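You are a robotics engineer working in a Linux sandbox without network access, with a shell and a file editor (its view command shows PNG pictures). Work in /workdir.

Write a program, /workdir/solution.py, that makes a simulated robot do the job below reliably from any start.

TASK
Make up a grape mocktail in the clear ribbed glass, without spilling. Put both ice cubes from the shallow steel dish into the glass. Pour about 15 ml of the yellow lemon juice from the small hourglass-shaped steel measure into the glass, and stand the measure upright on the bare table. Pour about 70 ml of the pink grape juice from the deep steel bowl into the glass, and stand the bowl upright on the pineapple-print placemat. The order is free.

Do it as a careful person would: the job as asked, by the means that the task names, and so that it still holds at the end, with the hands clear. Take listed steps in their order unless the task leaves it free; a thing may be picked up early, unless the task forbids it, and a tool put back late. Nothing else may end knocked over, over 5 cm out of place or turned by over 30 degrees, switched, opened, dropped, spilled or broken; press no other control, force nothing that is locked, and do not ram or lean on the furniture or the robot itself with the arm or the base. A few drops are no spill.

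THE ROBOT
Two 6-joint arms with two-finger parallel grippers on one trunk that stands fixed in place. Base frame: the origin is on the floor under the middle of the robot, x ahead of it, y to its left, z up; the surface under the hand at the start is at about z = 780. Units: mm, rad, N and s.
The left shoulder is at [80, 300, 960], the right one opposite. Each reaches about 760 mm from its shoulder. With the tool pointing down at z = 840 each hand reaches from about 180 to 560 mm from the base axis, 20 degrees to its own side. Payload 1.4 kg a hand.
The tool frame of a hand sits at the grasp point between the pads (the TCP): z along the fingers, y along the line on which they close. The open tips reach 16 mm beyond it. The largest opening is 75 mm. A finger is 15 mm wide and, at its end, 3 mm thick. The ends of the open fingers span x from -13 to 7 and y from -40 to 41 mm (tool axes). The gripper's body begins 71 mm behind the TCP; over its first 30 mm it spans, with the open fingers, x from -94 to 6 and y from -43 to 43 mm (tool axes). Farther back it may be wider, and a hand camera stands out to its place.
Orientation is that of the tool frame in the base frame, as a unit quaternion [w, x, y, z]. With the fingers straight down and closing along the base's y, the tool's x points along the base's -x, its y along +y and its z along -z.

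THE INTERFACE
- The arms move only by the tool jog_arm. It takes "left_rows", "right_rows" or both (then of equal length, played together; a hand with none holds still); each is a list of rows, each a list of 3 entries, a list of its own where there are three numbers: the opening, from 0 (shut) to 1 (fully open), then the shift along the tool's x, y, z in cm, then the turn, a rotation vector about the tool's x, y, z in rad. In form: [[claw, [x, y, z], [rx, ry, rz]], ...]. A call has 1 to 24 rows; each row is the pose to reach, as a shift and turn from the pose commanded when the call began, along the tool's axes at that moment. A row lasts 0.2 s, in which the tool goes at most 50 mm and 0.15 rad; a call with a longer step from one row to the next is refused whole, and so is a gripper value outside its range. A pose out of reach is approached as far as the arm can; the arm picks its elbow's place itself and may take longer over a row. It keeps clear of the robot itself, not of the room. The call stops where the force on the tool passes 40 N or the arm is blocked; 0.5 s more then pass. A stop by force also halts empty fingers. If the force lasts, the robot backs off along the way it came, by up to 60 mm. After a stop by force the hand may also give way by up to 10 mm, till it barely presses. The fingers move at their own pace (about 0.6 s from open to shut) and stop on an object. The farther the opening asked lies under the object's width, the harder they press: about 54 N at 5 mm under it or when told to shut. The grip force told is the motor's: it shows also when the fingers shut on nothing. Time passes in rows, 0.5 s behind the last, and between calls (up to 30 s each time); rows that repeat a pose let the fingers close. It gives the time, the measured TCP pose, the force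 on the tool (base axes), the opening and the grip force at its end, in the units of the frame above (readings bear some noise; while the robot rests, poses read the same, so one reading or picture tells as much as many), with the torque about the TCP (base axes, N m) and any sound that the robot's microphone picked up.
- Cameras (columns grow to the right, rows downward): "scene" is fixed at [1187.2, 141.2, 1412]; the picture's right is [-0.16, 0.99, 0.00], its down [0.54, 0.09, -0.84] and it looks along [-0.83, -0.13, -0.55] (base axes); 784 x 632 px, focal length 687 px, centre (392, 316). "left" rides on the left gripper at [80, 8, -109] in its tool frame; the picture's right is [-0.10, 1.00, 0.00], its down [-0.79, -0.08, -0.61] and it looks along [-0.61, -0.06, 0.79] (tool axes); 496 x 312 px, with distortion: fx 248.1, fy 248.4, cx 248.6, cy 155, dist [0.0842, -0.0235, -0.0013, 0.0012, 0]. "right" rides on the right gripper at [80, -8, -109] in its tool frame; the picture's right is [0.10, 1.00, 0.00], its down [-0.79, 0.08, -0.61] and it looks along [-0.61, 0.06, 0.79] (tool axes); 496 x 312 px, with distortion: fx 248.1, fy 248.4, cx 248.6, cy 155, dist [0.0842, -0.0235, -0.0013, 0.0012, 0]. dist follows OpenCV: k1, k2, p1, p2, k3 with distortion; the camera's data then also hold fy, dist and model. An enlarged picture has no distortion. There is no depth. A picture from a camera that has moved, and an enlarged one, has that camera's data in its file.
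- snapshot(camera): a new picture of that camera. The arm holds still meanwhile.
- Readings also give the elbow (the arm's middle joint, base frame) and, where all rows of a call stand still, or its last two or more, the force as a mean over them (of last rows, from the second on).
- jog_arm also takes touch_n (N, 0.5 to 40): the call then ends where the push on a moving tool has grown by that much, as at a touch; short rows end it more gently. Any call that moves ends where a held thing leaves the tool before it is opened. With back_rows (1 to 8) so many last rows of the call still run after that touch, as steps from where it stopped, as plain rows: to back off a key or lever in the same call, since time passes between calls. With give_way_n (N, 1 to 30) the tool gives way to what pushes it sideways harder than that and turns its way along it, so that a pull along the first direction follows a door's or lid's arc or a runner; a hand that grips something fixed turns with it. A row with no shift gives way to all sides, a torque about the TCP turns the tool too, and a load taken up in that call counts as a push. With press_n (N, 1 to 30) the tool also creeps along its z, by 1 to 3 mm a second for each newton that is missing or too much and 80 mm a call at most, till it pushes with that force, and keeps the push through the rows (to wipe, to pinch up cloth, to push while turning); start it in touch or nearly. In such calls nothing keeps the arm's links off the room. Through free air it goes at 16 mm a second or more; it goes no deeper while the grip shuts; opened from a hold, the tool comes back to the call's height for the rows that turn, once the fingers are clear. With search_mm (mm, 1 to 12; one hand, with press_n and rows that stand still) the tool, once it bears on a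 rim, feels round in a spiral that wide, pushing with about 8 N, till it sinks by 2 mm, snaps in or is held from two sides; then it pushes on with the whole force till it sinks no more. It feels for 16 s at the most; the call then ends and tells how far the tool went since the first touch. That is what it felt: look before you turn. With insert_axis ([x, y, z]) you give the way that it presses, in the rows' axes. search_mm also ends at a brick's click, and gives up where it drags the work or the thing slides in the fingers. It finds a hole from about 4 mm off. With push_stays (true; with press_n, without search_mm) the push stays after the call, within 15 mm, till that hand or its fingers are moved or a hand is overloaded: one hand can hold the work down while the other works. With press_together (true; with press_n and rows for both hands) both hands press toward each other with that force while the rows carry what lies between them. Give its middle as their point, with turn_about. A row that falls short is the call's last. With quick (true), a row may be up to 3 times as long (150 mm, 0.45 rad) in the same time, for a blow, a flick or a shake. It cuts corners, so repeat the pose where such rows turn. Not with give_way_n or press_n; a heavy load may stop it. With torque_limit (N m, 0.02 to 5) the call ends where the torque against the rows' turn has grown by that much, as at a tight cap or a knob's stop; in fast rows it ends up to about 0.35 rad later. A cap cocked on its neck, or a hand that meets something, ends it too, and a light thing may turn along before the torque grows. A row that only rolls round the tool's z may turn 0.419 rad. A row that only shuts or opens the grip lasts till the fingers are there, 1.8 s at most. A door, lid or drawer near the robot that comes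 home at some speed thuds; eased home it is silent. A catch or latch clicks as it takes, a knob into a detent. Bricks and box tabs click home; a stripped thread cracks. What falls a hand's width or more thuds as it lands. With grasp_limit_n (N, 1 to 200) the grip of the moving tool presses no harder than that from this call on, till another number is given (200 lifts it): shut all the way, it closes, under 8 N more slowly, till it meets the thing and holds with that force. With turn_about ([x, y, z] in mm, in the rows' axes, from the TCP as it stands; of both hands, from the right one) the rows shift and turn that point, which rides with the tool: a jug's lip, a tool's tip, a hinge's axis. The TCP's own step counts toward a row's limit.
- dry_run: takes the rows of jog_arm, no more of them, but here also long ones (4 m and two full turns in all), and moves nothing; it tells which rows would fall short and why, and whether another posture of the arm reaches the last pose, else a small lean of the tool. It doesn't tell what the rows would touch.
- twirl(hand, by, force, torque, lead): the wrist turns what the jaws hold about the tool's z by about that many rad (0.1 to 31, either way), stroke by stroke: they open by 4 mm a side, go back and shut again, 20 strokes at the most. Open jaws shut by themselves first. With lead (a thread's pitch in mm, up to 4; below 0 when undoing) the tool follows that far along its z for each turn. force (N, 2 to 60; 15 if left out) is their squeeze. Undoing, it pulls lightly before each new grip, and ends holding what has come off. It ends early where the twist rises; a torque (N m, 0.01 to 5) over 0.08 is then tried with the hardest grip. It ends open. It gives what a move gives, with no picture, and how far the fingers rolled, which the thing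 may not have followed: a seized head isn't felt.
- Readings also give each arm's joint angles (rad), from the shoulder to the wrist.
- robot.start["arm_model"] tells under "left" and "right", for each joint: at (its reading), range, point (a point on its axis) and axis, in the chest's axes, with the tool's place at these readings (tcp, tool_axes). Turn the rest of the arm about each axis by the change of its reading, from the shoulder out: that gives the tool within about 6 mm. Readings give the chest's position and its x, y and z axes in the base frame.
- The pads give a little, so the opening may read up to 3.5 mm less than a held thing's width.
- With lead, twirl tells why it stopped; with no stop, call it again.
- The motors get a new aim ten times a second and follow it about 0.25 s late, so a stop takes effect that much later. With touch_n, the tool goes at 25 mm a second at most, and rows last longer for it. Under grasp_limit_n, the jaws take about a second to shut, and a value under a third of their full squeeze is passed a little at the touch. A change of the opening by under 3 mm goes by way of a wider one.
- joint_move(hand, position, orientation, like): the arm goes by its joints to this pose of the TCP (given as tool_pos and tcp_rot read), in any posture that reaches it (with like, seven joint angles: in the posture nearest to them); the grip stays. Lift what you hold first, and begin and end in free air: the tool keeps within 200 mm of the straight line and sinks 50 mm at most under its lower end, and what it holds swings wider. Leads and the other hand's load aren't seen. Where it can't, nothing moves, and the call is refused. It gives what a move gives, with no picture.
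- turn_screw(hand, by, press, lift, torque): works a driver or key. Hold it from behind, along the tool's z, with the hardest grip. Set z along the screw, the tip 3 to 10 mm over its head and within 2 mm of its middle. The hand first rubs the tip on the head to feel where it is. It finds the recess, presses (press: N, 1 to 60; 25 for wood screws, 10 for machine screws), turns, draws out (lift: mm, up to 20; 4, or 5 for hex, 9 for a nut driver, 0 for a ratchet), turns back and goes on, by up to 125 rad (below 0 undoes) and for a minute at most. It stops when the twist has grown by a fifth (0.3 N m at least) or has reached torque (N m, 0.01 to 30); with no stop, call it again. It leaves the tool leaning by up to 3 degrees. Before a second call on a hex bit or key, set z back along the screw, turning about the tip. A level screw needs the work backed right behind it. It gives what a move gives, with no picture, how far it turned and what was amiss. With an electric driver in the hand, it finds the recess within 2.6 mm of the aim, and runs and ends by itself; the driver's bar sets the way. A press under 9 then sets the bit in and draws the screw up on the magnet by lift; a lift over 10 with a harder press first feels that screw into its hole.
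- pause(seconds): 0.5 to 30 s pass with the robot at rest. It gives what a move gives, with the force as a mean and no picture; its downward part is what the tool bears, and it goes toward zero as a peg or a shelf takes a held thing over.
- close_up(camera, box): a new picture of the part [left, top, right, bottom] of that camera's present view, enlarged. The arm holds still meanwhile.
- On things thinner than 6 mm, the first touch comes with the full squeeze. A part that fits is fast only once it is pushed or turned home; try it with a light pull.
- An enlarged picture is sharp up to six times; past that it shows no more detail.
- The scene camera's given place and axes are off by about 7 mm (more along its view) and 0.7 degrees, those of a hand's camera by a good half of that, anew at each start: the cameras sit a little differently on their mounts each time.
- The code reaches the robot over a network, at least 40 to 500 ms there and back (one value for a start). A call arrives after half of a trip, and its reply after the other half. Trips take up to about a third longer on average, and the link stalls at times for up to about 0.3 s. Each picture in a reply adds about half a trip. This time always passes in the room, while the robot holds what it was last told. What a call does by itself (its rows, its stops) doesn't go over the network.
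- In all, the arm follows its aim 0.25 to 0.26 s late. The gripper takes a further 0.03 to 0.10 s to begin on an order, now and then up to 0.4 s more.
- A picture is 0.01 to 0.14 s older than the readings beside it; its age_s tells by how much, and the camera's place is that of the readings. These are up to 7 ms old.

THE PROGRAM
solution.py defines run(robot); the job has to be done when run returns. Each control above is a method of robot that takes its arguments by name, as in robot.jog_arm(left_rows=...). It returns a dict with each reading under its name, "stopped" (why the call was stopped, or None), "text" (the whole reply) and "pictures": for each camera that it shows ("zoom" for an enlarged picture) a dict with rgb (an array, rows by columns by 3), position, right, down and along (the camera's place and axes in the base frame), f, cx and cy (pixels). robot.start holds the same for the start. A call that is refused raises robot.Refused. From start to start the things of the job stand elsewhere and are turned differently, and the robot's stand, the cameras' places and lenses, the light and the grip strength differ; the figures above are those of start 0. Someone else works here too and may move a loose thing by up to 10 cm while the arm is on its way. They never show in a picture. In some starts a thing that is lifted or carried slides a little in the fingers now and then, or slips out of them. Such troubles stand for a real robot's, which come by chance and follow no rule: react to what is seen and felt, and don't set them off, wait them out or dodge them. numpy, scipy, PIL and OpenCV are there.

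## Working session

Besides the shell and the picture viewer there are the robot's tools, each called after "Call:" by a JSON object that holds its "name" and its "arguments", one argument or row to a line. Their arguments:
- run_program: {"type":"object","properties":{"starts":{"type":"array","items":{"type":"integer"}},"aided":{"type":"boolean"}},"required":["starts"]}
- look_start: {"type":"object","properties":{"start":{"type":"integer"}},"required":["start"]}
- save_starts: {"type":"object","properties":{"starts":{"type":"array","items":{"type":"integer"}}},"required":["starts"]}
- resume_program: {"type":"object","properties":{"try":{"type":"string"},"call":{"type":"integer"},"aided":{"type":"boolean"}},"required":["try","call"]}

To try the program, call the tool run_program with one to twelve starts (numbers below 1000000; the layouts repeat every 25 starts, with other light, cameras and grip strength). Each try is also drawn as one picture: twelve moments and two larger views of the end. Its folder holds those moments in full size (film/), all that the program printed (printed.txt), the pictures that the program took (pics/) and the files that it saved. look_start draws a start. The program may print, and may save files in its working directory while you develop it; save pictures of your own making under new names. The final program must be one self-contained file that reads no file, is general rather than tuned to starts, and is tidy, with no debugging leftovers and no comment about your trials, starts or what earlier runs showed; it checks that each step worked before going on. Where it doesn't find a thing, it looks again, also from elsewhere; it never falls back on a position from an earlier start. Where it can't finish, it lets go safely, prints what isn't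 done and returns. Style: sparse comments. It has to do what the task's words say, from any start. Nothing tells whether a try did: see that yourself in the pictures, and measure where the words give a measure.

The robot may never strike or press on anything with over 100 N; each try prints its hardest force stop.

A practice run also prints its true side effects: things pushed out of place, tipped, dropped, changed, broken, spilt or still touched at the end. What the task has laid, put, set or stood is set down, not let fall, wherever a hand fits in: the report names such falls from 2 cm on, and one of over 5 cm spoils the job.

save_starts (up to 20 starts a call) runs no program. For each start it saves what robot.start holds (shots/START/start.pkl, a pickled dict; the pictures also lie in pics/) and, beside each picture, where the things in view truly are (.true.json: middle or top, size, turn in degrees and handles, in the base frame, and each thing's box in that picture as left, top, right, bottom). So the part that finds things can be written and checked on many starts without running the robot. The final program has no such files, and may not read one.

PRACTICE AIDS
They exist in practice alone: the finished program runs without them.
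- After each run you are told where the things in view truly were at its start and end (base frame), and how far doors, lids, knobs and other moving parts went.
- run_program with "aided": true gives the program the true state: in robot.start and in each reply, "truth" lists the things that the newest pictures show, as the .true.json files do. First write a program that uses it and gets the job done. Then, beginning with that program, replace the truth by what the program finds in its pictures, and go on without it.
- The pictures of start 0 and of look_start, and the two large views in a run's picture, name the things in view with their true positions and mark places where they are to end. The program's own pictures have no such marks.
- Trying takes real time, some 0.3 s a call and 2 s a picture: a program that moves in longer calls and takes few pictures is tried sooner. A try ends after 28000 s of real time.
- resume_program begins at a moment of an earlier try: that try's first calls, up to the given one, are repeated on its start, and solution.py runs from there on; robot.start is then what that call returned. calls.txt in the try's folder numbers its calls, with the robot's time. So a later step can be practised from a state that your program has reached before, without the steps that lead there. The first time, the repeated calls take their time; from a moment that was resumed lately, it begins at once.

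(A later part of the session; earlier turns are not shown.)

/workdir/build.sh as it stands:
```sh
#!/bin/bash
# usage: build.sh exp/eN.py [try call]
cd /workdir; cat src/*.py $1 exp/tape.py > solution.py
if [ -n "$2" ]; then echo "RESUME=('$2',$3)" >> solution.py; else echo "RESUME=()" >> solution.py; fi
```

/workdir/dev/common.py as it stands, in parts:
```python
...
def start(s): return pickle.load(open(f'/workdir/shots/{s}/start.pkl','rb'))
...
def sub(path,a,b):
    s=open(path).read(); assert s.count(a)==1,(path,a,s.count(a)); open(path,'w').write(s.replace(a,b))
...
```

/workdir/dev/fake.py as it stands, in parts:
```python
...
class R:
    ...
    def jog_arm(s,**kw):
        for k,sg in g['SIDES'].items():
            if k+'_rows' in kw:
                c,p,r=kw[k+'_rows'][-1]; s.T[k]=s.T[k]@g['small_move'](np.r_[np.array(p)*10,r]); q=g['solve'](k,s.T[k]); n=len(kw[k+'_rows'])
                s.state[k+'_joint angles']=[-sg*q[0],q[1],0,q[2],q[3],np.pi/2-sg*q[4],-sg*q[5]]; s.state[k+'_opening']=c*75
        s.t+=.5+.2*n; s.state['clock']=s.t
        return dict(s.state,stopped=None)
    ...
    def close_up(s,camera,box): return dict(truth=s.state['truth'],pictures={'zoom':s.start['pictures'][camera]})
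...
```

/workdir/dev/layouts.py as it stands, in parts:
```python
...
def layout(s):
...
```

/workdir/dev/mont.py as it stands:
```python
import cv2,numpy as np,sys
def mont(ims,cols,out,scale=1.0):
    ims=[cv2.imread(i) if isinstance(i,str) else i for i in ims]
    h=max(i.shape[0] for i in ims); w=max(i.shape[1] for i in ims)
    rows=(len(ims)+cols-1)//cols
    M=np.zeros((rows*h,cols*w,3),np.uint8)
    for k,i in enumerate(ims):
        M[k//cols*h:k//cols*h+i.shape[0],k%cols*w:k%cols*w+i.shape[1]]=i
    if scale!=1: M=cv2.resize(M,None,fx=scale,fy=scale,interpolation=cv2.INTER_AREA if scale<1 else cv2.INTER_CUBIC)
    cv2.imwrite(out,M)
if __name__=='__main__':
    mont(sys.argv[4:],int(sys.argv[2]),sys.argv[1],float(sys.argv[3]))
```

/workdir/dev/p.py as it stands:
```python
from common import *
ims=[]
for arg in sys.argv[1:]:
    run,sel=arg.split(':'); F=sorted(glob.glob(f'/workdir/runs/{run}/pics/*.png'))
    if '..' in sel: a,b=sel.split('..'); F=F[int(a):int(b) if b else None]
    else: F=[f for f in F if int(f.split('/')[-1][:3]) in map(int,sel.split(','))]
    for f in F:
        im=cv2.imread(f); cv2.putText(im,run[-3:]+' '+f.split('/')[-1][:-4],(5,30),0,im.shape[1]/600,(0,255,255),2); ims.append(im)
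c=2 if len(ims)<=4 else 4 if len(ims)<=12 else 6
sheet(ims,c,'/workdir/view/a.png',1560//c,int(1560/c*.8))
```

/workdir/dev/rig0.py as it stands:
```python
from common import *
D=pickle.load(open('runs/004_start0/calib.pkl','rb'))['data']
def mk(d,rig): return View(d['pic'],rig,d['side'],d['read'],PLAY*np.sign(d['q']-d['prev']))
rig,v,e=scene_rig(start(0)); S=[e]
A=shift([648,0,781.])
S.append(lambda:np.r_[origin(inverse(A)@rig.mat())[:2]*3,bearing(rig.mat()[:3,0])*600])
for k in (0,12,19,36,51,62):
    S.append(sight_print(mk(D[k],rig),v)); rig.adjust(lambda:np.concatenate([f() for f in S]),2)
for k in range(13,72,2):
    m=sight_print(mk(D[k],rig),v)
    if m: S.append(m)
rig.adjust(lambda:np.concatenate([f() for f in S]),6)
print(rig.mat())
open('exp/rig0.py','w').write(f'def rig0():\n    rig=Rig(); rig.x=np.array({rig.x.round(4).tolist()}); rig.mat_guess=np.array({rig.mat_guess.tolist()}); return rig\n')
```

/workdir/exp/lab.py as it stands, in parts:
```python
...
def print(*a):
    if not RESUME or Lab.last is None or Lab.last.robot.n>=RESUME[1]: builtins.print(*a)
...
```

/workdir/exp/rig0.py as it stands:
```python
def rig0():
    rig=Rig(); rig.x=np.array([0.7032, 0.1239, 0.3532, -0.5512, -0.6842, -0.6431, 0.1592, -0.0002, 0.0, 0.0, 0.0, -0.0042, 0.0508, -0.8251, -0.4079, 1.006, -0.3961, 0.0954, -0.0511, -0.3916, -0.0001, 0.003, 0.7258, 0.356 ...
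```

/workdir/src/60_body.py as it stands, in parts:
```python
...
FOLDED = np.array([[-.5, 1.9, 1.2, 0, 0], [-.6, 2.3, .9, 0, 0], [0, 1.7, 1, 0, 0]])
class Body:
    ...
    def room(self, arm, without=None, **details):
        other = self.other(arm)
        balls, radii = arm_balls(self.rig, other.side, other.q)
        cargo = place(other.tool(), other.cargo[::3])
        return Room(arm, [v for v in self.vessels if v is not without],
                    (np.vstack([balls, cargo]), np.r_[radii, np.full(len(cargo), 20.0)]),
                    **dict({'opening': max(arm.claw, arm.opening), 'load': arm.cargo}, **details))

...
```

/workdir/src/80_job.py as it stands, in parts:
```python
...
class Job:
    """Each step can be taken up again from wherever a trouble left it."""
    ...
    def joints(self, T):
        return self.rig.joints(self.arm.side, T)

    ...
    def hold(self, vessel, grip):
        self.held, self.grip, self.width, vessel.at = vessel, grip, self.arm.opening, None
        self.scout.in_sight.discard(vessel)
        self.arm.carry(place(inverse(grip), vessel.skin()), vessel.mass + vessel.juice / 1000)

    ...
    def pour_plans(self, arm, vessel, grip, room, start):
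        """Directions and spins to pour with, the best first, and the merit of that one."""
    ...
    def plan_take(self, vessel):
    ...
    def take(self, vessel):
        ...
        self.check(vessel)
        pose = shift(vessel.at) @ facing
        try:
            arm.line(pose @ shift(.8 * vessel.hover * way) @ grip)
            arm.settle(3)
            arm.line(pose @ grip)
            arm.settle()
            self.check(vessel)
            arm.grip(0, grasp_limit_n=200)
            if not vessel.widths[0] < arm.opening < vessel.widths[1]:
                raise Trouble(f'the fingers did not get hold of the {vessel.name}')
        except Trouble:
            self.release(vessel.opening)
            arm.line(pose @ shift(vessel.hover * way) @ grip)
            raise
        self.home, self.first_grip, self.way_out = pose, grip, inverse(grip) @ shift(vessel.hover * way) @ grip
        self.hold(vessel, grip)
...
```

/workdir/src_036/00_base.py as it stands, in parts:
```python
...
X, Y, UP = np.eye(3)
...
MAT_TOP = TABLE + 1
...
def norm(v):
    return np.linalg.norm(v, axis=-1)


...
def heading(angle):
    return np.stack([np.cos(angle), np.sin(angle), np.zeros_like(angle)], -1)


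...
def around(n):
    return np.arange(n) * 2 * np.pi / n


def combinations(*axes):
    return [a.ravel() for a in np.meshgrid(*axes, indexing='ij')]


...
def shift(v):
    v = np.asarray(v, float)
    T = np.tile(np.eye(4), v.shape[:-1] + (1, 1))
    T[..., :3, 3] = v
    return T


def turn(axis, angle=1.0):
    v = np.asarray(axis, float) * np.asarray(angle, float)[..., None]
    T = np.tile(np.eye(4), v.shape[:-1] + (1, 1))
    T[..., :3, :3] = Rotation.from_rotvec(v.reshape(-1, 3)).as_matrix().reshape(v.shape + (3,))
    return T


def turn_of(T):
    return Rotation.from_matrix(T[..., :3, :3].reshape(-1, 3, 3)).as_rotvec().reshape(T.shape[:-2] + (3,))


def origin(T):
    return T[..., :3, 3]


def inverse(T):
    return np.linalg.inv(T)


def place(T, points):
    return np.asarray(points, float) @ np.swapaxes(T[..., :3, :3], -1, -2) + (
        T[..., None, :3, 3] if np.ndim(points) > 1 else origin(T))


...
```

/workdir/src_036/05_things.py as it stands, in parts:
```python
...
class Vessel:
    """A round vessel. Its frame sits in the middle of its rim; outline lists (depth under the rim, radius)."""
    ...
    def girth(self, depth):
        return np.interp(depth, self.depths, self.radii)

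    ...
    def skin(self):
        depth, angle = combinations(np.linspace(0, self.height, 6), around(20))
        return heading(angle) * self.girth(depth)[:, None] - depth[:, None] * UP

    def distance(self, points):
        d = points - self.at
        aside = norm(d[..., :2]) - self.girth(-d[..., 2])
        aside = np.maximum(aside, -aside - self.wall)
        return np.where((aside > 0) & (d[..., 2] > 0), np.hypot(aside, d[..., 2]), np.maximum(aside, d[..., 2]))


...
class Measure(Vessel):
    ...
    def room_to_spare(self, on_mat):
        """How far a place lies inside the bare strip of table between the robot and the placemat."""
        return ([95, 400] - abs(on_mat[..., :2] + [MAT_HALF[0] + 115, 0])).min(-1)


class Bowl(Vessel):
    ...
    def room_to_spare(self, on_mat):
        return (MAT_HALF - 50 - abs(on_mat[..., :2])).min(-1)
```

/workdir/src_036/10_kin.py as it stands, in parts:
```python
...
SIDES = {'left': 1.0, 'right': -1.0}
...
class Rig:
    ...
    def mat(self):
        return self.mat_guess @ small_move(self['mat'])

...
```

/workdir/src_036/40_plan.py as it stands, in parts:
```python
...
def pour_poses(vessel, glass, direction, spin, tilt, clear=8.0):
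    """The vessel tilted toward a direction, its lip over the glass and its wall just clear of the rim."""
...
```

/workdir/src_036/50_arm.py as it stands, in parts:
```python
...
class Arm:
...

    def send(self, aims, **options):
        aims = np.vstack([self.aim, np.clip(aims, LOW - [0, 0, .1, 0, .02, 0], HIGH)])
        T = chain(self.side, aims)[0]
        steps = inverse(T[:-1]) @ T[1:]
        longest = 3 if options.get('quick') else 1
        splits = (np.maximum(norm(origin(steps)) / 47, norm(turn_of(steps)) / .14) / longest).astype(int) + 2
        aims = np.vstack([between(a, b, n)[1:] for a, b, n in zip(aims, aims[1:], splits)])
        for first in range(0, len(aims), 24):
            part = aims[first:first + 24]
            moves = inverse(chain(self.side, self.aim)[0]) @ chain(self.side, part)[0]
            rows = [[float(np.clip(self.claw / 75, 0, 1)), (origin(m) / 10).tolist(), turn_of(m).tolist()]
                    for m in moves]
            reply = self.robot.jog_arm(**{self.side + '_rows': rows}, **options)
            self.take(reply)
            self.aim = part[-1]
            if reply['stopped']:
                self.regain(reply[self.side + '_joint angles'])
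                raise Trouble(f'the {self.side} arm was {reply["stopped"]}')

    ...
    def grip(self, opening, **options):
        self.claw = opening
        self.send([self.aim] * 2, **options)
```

View /workdir/view/a.png

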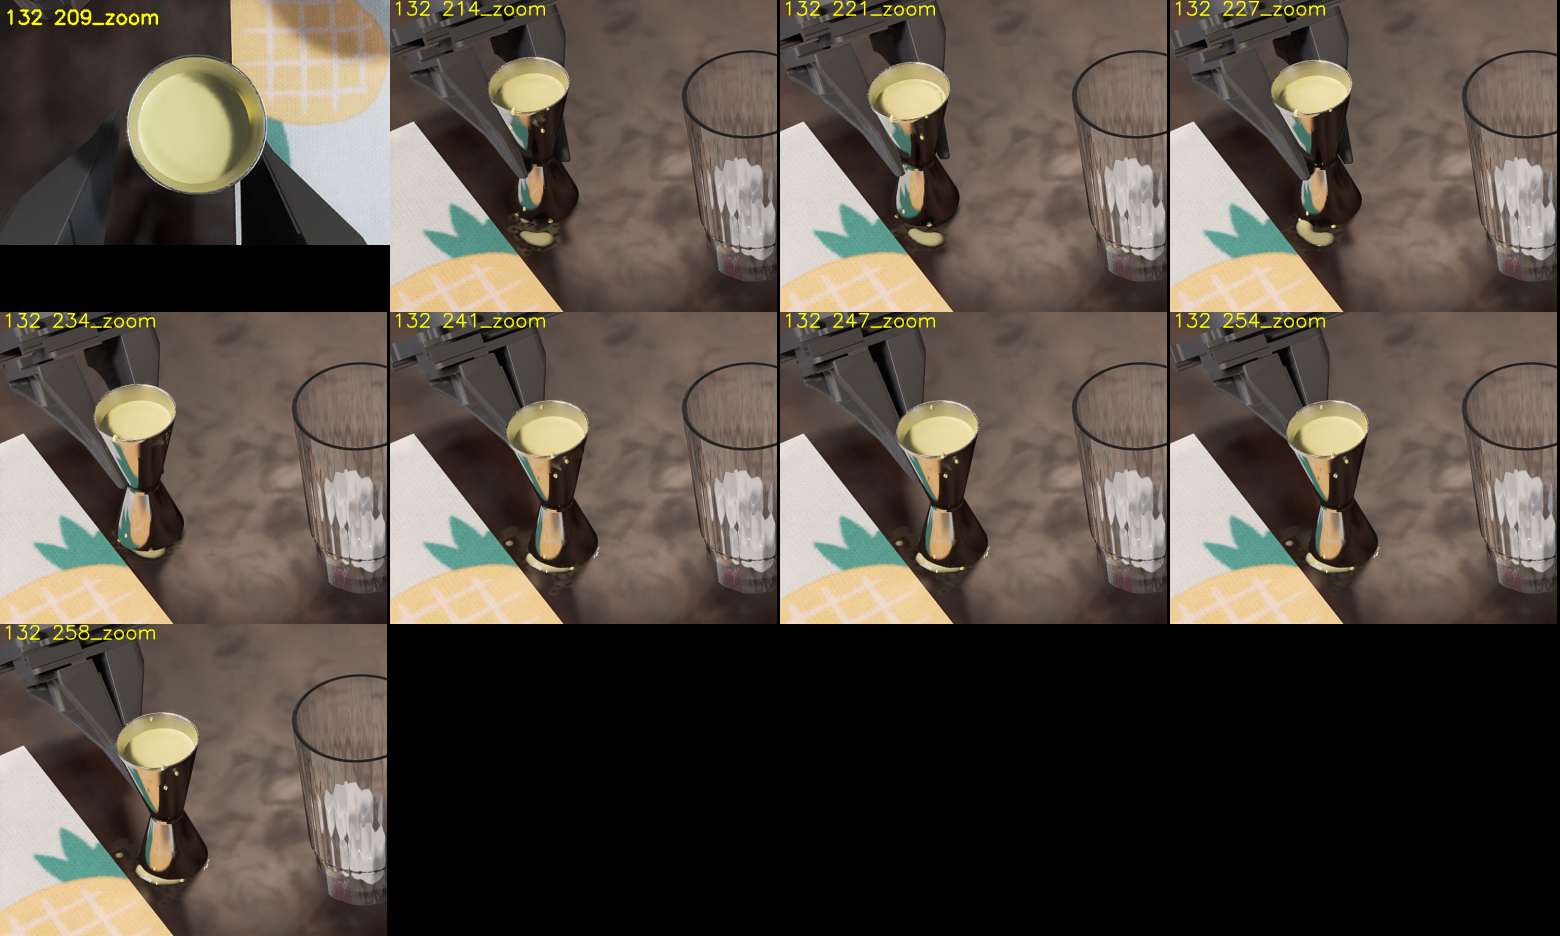

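```bash
cd /workdir; cat > solution.py <<'E'
def run(robot):
    def row(c, y=0): return [c, [0, y / 10, 0], [0, 0, 0]]
    def look(tag):
        r = robot.close_up(camera='scene', box=[200, 310, 360, 439])
        print(tag, [(t['centre'], t['tilt']) for t in r['truth'] if 'measure' in t['name']])
    for n in (2, 2, 4, 7, 14, 200):
        r = robot.jog_arm(right_rows=[row(0)] * 2, grasp_limit_n=n)
        print('  ', n, r['clock'], r['right_opening'], r['right_grasp_force'], r['right_tool_pos'], r['stopped'], end='')
        look('')
E
cp solution.py exp/close2.py
```

```text
(no output)
```

Call:
{"name": "resume_program", "arguments": {
  "try": "041_start132",
  "call": 177,
  "aided": true
}}

```text
start 132: the program ran to its end; ended at 288 s after 12 calls; force stops 0; side effects: jigger is still touched; picture: runs/045_start132/film.png
truly, at the start (base frame, mm): ice cube middle [389.0, 147.0, 792.0], turned -104.0 degrees; ribbed glass middle [409.0, -108.0, 838.0], turned -79.0 degrees; ice cube middle [458.0, 95.0, 792.0], turned -3.0 degrees; spirit measure middle [485.0, -209.0, 824.0], turned 116.0 degrees; dark wooden table top [720.0, -50.0, 780.0], turned -90.0 degrees; steel bowl middle [654.0, -70.0, 812.0], turned 156.0 degrees; pineapple print placemat middle [698.0, -50.0, 781.0], its own corners [[518.0, 210.0, 781.0], [518.0, -310.0, 781.0], [878.0, -310.0, 781.0], [878.0, 210.0, 781.0]], 100% lying open; black grape middle [560.0, 341.0, 791.0], turned 67.0 degrees; black grape middle [565.0, 314.0, 790.0], turned -174.0 degrees; black grape middle [574.0, 290.0, 791.0], turned -83.0 degrees; ice dish middle [420.0, 120.0, 798.0], turned -90.0 degrees; black grape middle [578.0, 357.0, 790.0], turned 144.0 degrees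; black grape middle [606.0, 286.0, 791.0], turned 39.0 degrees; black grape middle [607.0, 319.0, 791.0], turned 119.0 degrees; black grape middle [605.0, 345.0, 790.0], turned -19.0 degrees; grape dish middle [610.0, 325.0, 798.0], turned -90.0 degrees
truly, at the end (base frame, mm): ribbed glass middle [409.0, -108.0, 838.0], turned -79.0 degrees; spirit measure middle [486.0, -206.0, 825.0], turned 112.0 degrees; dark wooden table top [720.0, -50.0, 780.0], turned -90.0 degrees; steel bowl middle [654.0, -70.0, 812.0], turned 156.0 degrees; pineapple print placemat middle [698.0, -50.0, 781.0], its own corners [[518.0, 210.0, 781.0], [518.0, -310.0, 781.0], [878.0, -310.0, 781.0], [878.0, 210.0, 781.0]], 100% lying open; kitchen scale tare button middle [544.0, 515.0, 799.0], slid to -0.0 (shut 0.0, open 2.0); ice dish middle [420.0, 120.0, 798.0], turned -90.0 degrees; black grape middle [560.0, 341.0, 791.0], turned 67.0 degrees; sugar spoon middle [608.0, 438.0, 784.0], turned 2.0 degrees; black grape middle [578.0, 357.0, 790.0], turned 144.0 degrees; black grape middle [565.0, 314.0, 790.0], turned -174.0 degrees; black grape middle [600.0, 372.0, 790.0], turned 12.0 degrees; black grape middle [605.0, 345.0, 790.0], turned -19.0 degrees; kitchen scale middle [630.0, 570.0, 789.0], turned -90.0 degrees; black grape middle [574.0, 290.0, 791.0], turned -83.0 degrees; grape dish middle [610.0, 325.0, 798.0], turned -90.0 degrees
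truly, parts that move: kitchen scale tare button slides from 0 (shut) to 2 (open) mm: -0 at the start, -0 to -0 on the way, -0 at the end
   2 281.1 22.4 20.1 [488.6, -206.4, 821.4] None [([487.0, -206.0, 826.0], 4)]
   2 282.4 22.8 5.6 [488.6, -206.3, 821.5] None [([487.0, -206.0, 826.0], 4)]
   4 283.7 22.8 5.0 [488.6, -206.2, 821.5] None [([487.0, -206.0, 826.0], 4)]
   7 285.1 22.8 5.2 [488.5, -206.2, 821.5] None [([487.0, -206.0, 826.0], 4)]
   14 286.4 22.4 14.1 [488.5, -206.2, 821.5] None [([486.0, -206.0, 826.0], 4)]
   200 287.8 22.1 48.0 [488.5, -206.1, 821.5] None [([486.0, -206.0, 825.0], 4)]
```

```bash
cd /workdir; cp dev/solution_040.py solution.py; cd dev; python p.py 045_start132:0..
```

```text
(no output)
```

View /workdir/view/a.png

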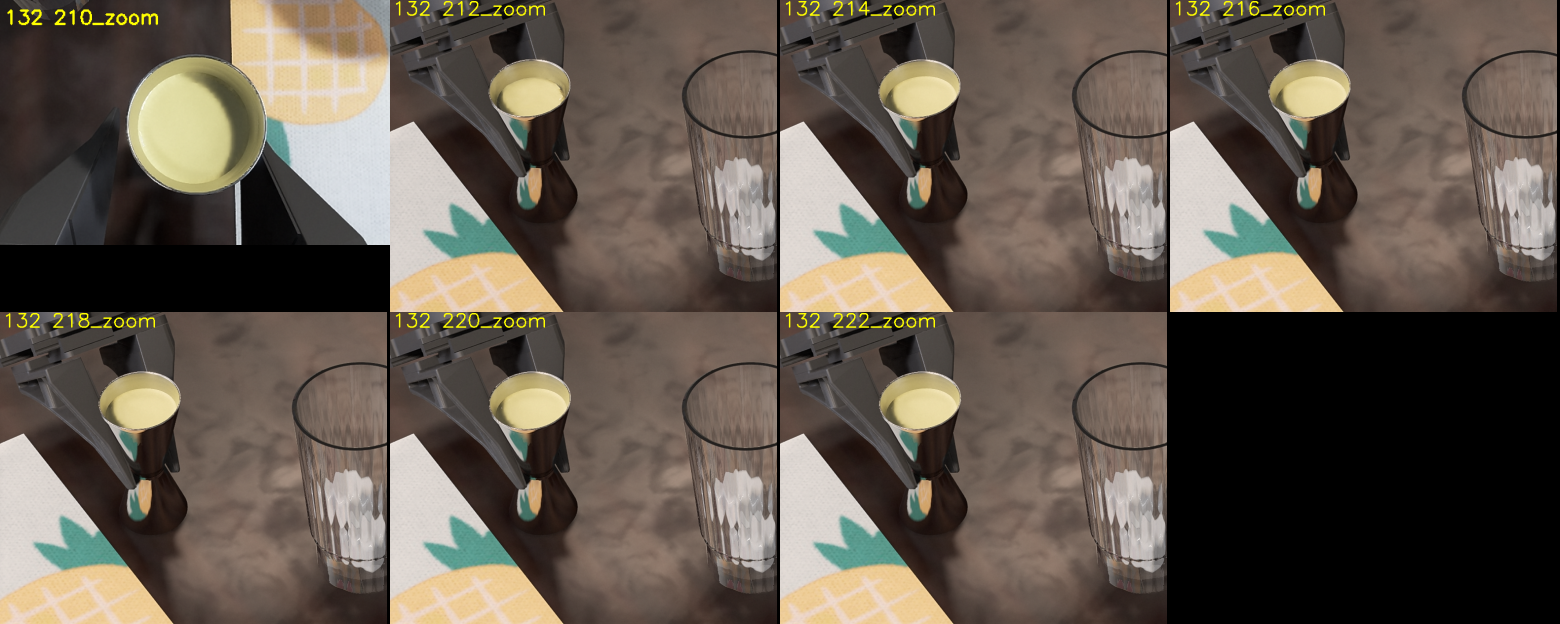

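```bash
cd /workdir; cat > solution.py <<'E'
import numpy as np
def run(robot):
    def row(c): return [float(c) / 75, [0, 0, 0], [0, 0, 0]]
    def look(tag):
        r = robot.close_up(camera='scene', box=[200, 310, 360, 439])
        print(tag, [(t['centre'], t['tilt']) for t in r['truth'] if 'measure' in t['name']])
    for rows in ([34, 34], np.linspace(33, 15, 19), [0, 0]):
        r = robot.jog_arm(right_rows=[row(c) for c in rows], grasp_limit_n=200)
        print('  ', r['clock'], r['right_opening'], r['right_grasp_force'], r['right_tool_pos'], r['stopped'], end='')
        look('')
E
cp solution.py exp/close3.py
```

```text
(no output)
```

Call:
{"name": "resume_program", "arguments": {
  "try": "041_start132",
  "call": 177,
  "aided": true
}}

```text
start 132: the program ran to its end; ended at 285 s after 6 calls; force stops 0; side effects: jigger is still touched; picture: runs/046_start132/film.png
truly, at the start (base frame, mm): ice cube middle [389.0, 147.0, 792.0], turned -104.0 degrees; ribbed glass middle [409.0, -108.0, 838.0], turned -79.0 degrees; ice cube middle [458.0, 95.0, 792.0], turned -3.0 degrees; spirit measure middle [485.0, -209.0, 824.0], turned 116.0 degrees; dark wooden table top [720.0, -50.0, 780.0], turned -90.0 degrees; steel bowl middle [654.0, -70.0, 812.0], turned 156.0 degrees; pineapple print placemat middle [698.0, -50.0, 781.0], its own corners [[518.0, 210.0, 781.0], [518.0, -310.0, 781.0], [878.0, -310.0, 781.0], [878.0, 210.0, 781.0]], 100% lying open; black grape middle [560.0, 341.0, 791.0], turned 67.0 degrees; black grape middle [565.0, 314.0, 790.0], turned -174.0 degrees; black grape middle [574.0, 290.0, 791.0], turned -83.0 degrees; ice dish middle [420.0, 120.0, 798.0], turned -90.0 degrees; black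 grape middle [578.0, 357.0, 790.0], turned 144.0 degrees; black grape middle [606.0, 286.0, 791.0], turned 39.0 degrees; black grape middle [607.0, 319.0, 791.0], turned 119.0 degrees; black grape middle [605.0, 345.0, 790.0], turned -19.0 degrees; grape dish middle [610.0, 325.0, 798.0], turned -90.0 degrees
truly, at the end (base frame, mm): ribbed glass middle [409.0, -108.0, 838.0], turned -79.0 degrees; spirit measure middle [486.0, -208.0, 825.0], turned 110.0 degrees; dark wooden table top [720.0, -50.0, 780.0], turned -90.0 degrees; steel bowl middle [654.0, -70.0, 812.0], turned 156.0 degrees; pineapple print placemat middle [698.0, -50.0, 781.0], its own corners [[518.0, 210.0, 781.0], [518.0, -310.0, 781.0], [878.0, -310.0, 781.0], [878.0, 210.0, 781.0]], 100% lying open; kitchen scale tare button middle [544.0, 515.0, 799.0], slid to -0.0 (shut 0.0, open 2.0); ice dish middle [420.0, 120.0, 798.0], turned -90.0 degrees; black grape middle [560.0, 341.0, 791.0], turned 67.0 degrees; sugar spoon middle [608.0, 438.0, 784.0], turned 2.0 degrees; black grape middle [578.0, 357.0, 790.0], turned 144.0 degrees; black grape middle [565.0, 314.0, 790.0], turned -174.0 degrees; black grape middle [600.0, 372.0, 790.0], turned 12.0 degrees; black grape middle [605.0, 345.0, 790.0], turned -19.0 degrees; kitchen scale middle [630.0, 570.0, 789.0], turned -90.0 degrees; black grape middle [574.0, 290.0, 791.0], turned -83.0 degrees; grape dish middle [610.0, 325.0, 798.0], turned -90.0 degrees
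truly, parts that move: kitchen scale tare button slides from 0 (shut) to 2 (open) mm: -0 at the start, -0 to -0 on the way, -0 at the end
   278.1 33.7 0.0 [487.0, -206.4, 819.0] None [([485.0, -209.0, 824.0], 0)]
   282.9 22.4 50.4 [487.9, -206.3, 819.4] None [([486.0, -208.0, 825.0], 1)]
   284.2 22.4 50.5 [487.9, -206.3, 819.4] None [([486.0, -208.0, 825.0], 1)]
```

```bash
cd /workdir; sed 's/(2, 2, 4, 7, 14, 200)/(6, 15, 200)/' exp/close2.py > solution.py
```

```text
(no output)
```

Call:
{"name": "resume_program", "arguments": {
  "try": "041_start132",
  "call": 177,
  "aided": true
}}

```text
start 132: the program ran to its end; ended at 284 s after 6 calls; force stops 0; side effects: jigger is still touched; picture: runs/047_start132/film.png
truly, at the start (base frame, mm): ice cube middle [389.0, 147.0, 792.0], turned -104.0 degrees; ribbed glass middle [409.0, -108.0, 838.0], turned -79.0 degrees; ice cube middle [458.0, 95.0, 792.0], turned -3.0 degrees; spirit measure middle [485.0, -209.0, 824.0], turned 116.0 degrees; dark wooden table top [720.0, -50.0, 780.0], turned -90.0 degrees; steel bowl middle [654.0, -70.0, 812.0], turned 156.0 degrees; pineapple print placemat middle [698.0, -50.0, 781.0], its own corners [[518.0, 210.0, 781.0], [518.0, -310.0, 781.0], [878.0, -310.0, 781.0], [878.0, 210.0, 781.0]], 100% lying open; black grape middle [560.0, 341.0, 791.0], turned 67.0 degrees; black grape middle [565.0, 314.0, 790.0], turned -174.0 degrees; black grape middle [574.0, 290.0, 791.0], turned -83.0 degrees; ice dish middle [420.0, 120.0, 798.0], turned -90.0 degrees; black grape middle [578.0, 357.0, 790.0], turned 144.0 degrees; black grape middle [606.0, 286.0, 791.0], turned 39.0 degrees; black grape middle [607.0, 319.0, 791.0],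 turned 119.0 degrees; black grape middle [605.0, 345.0, 790.0], turned -19.0 degrees; grape dish middle [610.0, 325.0, 798.0], turned -90.0 degrees
truly, at the end (base frame, mm): ribbed glass middle [409.0, -108.0, 838.0], turned -79.0 degrees; spirit measure middle [486.0, -207.0, 826.0], turned 110.0 degrees; dark wooden table top [720.0, -50.0, 780.0], turned -90.0 degrees; steel bowl middle [654.0, -70.0, 812.0], turned 156.0 degrees; pineapple print placemat middle [698.0, -50.0, 781.0], its own corners [[518.0, 210.0, 781.0], [518.0, -310.0, 781.0], [878.0, -310.0, 781.0], [878.0, 210.0, 781.0]], 100% lying open; kitchen scale tare button middle [544.0, 515.0, 799.0], slid to -0.0 (shut 0.0, open 2.0); ice dish middle [420.0, 120.0, 798.0], turned -90.0 degrees; black grape middle [560.0, 341.0, 791.0], turned 67.0 degrees; sugar spoon middle [608.0, 438.0, 784.0], turned 2.0 degrees; black grape middle [578.0, 357.0, 790.0], turned 144.0 degrees; black grape middle [565.0, 314.0, 790.0], turned -174.0 degrees; black grape middle [600.0, 372.0, 790.0], turned 12.0 degrees; black grape middle [605.0, 345.0, 790.0], turned -19.0 degrees; kitchen scale middle [630.0, 570.0, 789.0], turned -90.0 degrees; black grape middle [574.0, 290.0, 791.0], turned -83.0 degrees; grape dish middle [610.0, 325.0, 798.0], turned -90.0 degrees
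truly, parts that move: kitchen scale tare button slides from 0 (shut) to 2 (open) mm: -0 at the start, -0 to -0 on the way, -0 at the end
   6 280.6 25.2 7.6 [488.6, -206.3, 821.5] None [([486.0, -209.0, 824.0], 0)]
   15 281.9 23.1 13.3 [488.5, -206.2, 821.5] None [([486.0, -207.0, 825.0], 2)]
   200 283.2 22.1 49.1 [488.5, -206.3, 821.5] None [([486.0, -207.0, 826.0], 3)]
```

```bash
cd /workdir; cp dev/solution_040.py solution.py; cd dev; python p.py 046_start132:0.. 047_start132:0..
```

```text
(no output)
```

View /workdir/view/a.png

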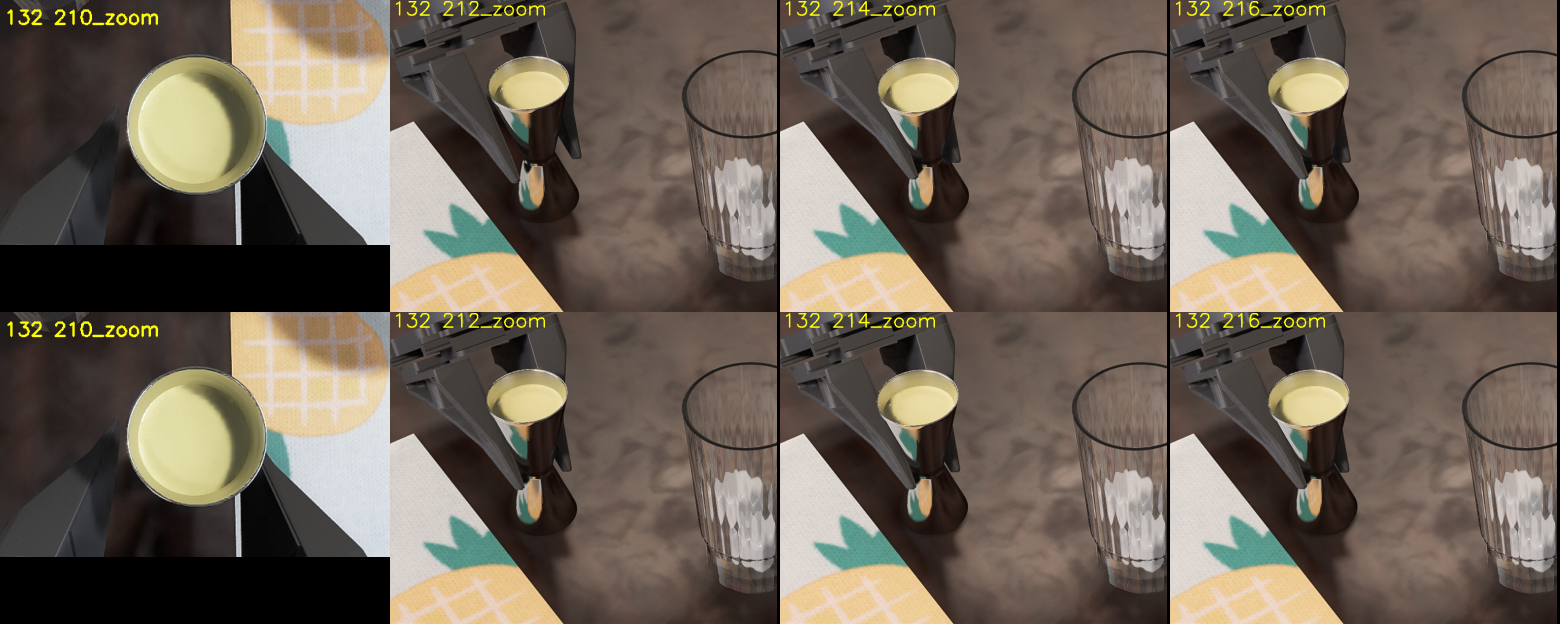

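```bash
cd /workdir; cp -r src src_041; cd dev; python - <<'E'
from common import *
sub('../src/05_things.py',"""        return heading(angle) * self.girth(depth)[:, None] - depth[:, None] * UP
""","""        side = heading(angle) * self.girth(depth)[:, None] - depth[:, None] * UP
        floor = side[-20::2] * [.45, .45, 1]
        return np.vstack([side, floor])
""")
sub('../src/50_arm.py',"    def send(self, aims, **options):","    def send(self, aims, shutting_by=0.0, **options):")
sub('../src/50_arm.py',"""        for first in range(0, len(aims), 24):
""","""        claws = np.clip((self.claw + np.linspace(shutting_by, 0, len(aims))) / 75, 0, 1).tolist()
        for first in range(0, len(aims), 24):
""")
sub('../src/50_arm.py',"""            rows = [[float(np.clip(self.claw / 75, 0, 1)), (origin(m) / 10).tolist(), turn_of(m).tolist()]
                    for m in moves]
""","""            rows = [[claw, (origin(m) / 10).tolist(), turn_of(m).tolist()] for claw, m in zip(claws[first:], moves)]
""")
sub('../src/50_arm.py',"""        self.send([self.aim] * 2, **options)
""","""        self.send([self.aim] * 2, **options)

    def grip_gently(self, narrowest):
        \"\"\"Shuts by a millimetre a row, since a jolt makes juice slop over.\"\"\"
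        way, self.claw = self.claw - narrowest, narrowest
        self.send([self.aim] * int(way), shutting_by=way, grasp_limit_n=200)
        self.grip(0)
""")
sub('../src/80_job.py',"arm.grip(0, grasp_limit_n=200)","arm.grip_gently(vessel.widths[0])")
E
python lint.py; cat fake.py; grep -l "fake" t*.py | tail -5; cat layouts.py
```

```text
undefined set()
unused set()
unknown attrs set()
long [] 1888
"""dry check of an experiment with an ideal fake robot"""
import sys,runpy,pickle,os,numpy as np
os.makedirs('/tmp/fake',exist_ok=True); os.chdir('/tmp/fake')
g={}; exec(compile(open('/workdir/solution.py').read(),'solution.py','exec'),g)
class R:
    class Refused(Exception): pass
    def __init__(s):
        s.start=pickle.load(open('/workdir/shots/0/start.pkl','rb')); s.state={k:v for k,v in s.start.items() if k!='pictures'}; s.t=0
        s.state['truth']=s.start['truth']=[dict(name=n,centre=c,yaw=y,tilt=0,foot_top_z=0) for n,c,y in (('steel bowl',[728,-50,812],0),('spirit measure',[368,-212,824],0),('ice cube',[339,197,792],-104),('ice cube',[408,145,792],-3))]
        s.T={k:g['chain'](k,g['Arm'](s,None,k).q)[0] for k in ('left','right')}
    def jog_arm(s,**kw):
        for k,sg in g['SIDES'].items():
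            if k+'_rows' in kw:
                c,p,r=kw[k+'_rows'][-1]; s.T[k]=s.T[k]@g['small_move'](np.r_[np.array(p)*10,r]); q=g['solve'](k,s.T[k]); n=len(kw[k+'_rows'])
                s.state[k+'_joint angles']=[-sg*q[0],q[1],0,q[2],q[3],np.pi/2-sg*q[4],-sg*q[5]]; s.state[k+'_opening']=c*75
        s.t+=.5+.2*n; s.state['clock']=s.t
        return dict(s.state,stopped=None)
    def pause(s,seconds): s.t+=seconds; return dict(s.state,stopped=None)
    def snapshot(s,camera): return dict(truth=s.state['truth'],pictures={camera:s.start['pictures'][camera]})
    def close_up(s,camera,box): return dict(truth=s.state['truth'],pictures={'zoom':s.start['pictures'][camera]})
r=R(); g['_run'](g['Tape'](r,record=False)); print('sim time',r.t)
import json,numpy as np
def layout(s):
    T={}
    for c in ('scene','left','right'):
        for t in json.load(open(f'/workdir/shots/{s}/pics/000_{c}.true.json'))['things']:
            T.setdefault(t['name'],{})[tuple(t.get('centre',t.get('top')))]=t
    one=lambda n:np.array(list(T[n])[0][:2])
    mat=list(T['pineapple print placemat'].values())[0]; o=np.array(mat['own_corners'])
    e=(o[3]-o[0])[:2]; yaw=np.round(np.arctan2(e[1],e[0])/np.pi*4)*np.pi/4; c=np.array(mat['centre'][:2])
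    R=np.array([[np.cos(yaw),-np.sin(yaw)],[np.sin(yaw),np.cos(yaw)]])
    return dict(glass=one('ribbed glass'),measure=one('spirit measure'),bowl=one('steel bowl'),mat=c,yaw=yaw,dish=c+R@[-278,170],
       cubes=[(*(c+R@[-309,197]),np.radians(-104)+yaw),(*(c+R@[-240,145]),np.radians(-3)+yaw)])
```

```bash
cd /workdir/dev; cat > floor.py <<'E'
"""bowl pours planned with the measure close to the glass, checked with a dense model of the bowl"""
from common import *
from multiprocessing import Pool
import types
def one(a):
    s,old=a; L=layout(s%25); rng=np.random.default_rng(s)
    job=Job(types.SimpleNamespace(start=start(s%25))); b=job.body; b.calibrated=list(b.arms.values())
    job.rig.mat_guess=shift([*L['mat'],MAT_TOP])@turn(UP,L['yaw'])
    for arm in b.arms.values(): arm.q=arm.goal=arm.aim=np.r_[.6*SIDES[arm.side],FOLDED[0]]
    for v,k in zip(job.vessels,('glass','dish','measure','bowl')): v.at=np.r_[L[k],v.top]
    m=job.measure
    while s>=25:
        m.at=np.r_[(job.glass.at+rng.uniform(80,115)*heading(np.array(rng.uniform(0,7))))[:2],m.top]
        if m.room_to_spare(place(inverse(job.rig.mat()),m.at))>30 and job.dish.distance(m.at*[1,1,0]+810*UP)>50 and norm(m.at-job.dish.at)>100: break
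    v=job.bowl
    if old: v.skin=lambda:Vessel.skin(v)[:120]
    try: arm,grip,way,facing=job.plan_take(v)
    except Trouble as e: return s,old,None
    arm.goal=job.rig.joints(arm.side,shift(v.at)@facing@grip); job.arm=arm; arm.claw=arm.opening=6; job.hold(v,grip)
    d,sp,w=job.pour_plans(arm,v,grip,b.room(arm),arm.goal)
    dep,an=combinations(np.linspace(0,62,32),around(120)); side=heading(an)*v.girth(dep)[:,None]-dep[:,None]*UP
    dense=np.vstack([side]+[side[-120:]*[k,k,1] for k in np.linspace(0,1,15)])
    P=place(pour_poses(v,job.glass,d[0],sp[0],np.linspace(0,1.05,30)),dense)
    return s,old,(round(w,2),round(m.distance(P).min()))
with Pool(6) as p:
    R=p.map(one,[(s,o) for s in range(75) for o in (1,0)])
for o in (1,0):
    r=[(s,x) for s,old,x in R if old==o]
    print('old' if o else 'new','no plan',[s for s,x in r if x is None],'gap<6',[(s,x[1]) for s,x in r if x and x[1]<6],'lowest merits',sorted(float(x[0]) for s,x in r if x)[:5])
E
nproc; OMP_NUM_THREADS=1 OPENBLAS_NUM_THREADS=1 timeout 570 python floor.py
```

```text
2
old no plan [] gap<6 [(33, -10), (48, -10), (49, -10), (69, -10)] lowest merits [1.07, 1.07, 1.07, 1.08, 1.08]
new no plan [] gap<6 [] lowest merits [1.07, 1.07, 1.07, 1.07, 1.08]
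```

```bash
cd /workdir; ./build.sh exp/log.py; python -c "import ast;ast.parse(open('solution.py').read())"
```

```text
(no output)
```

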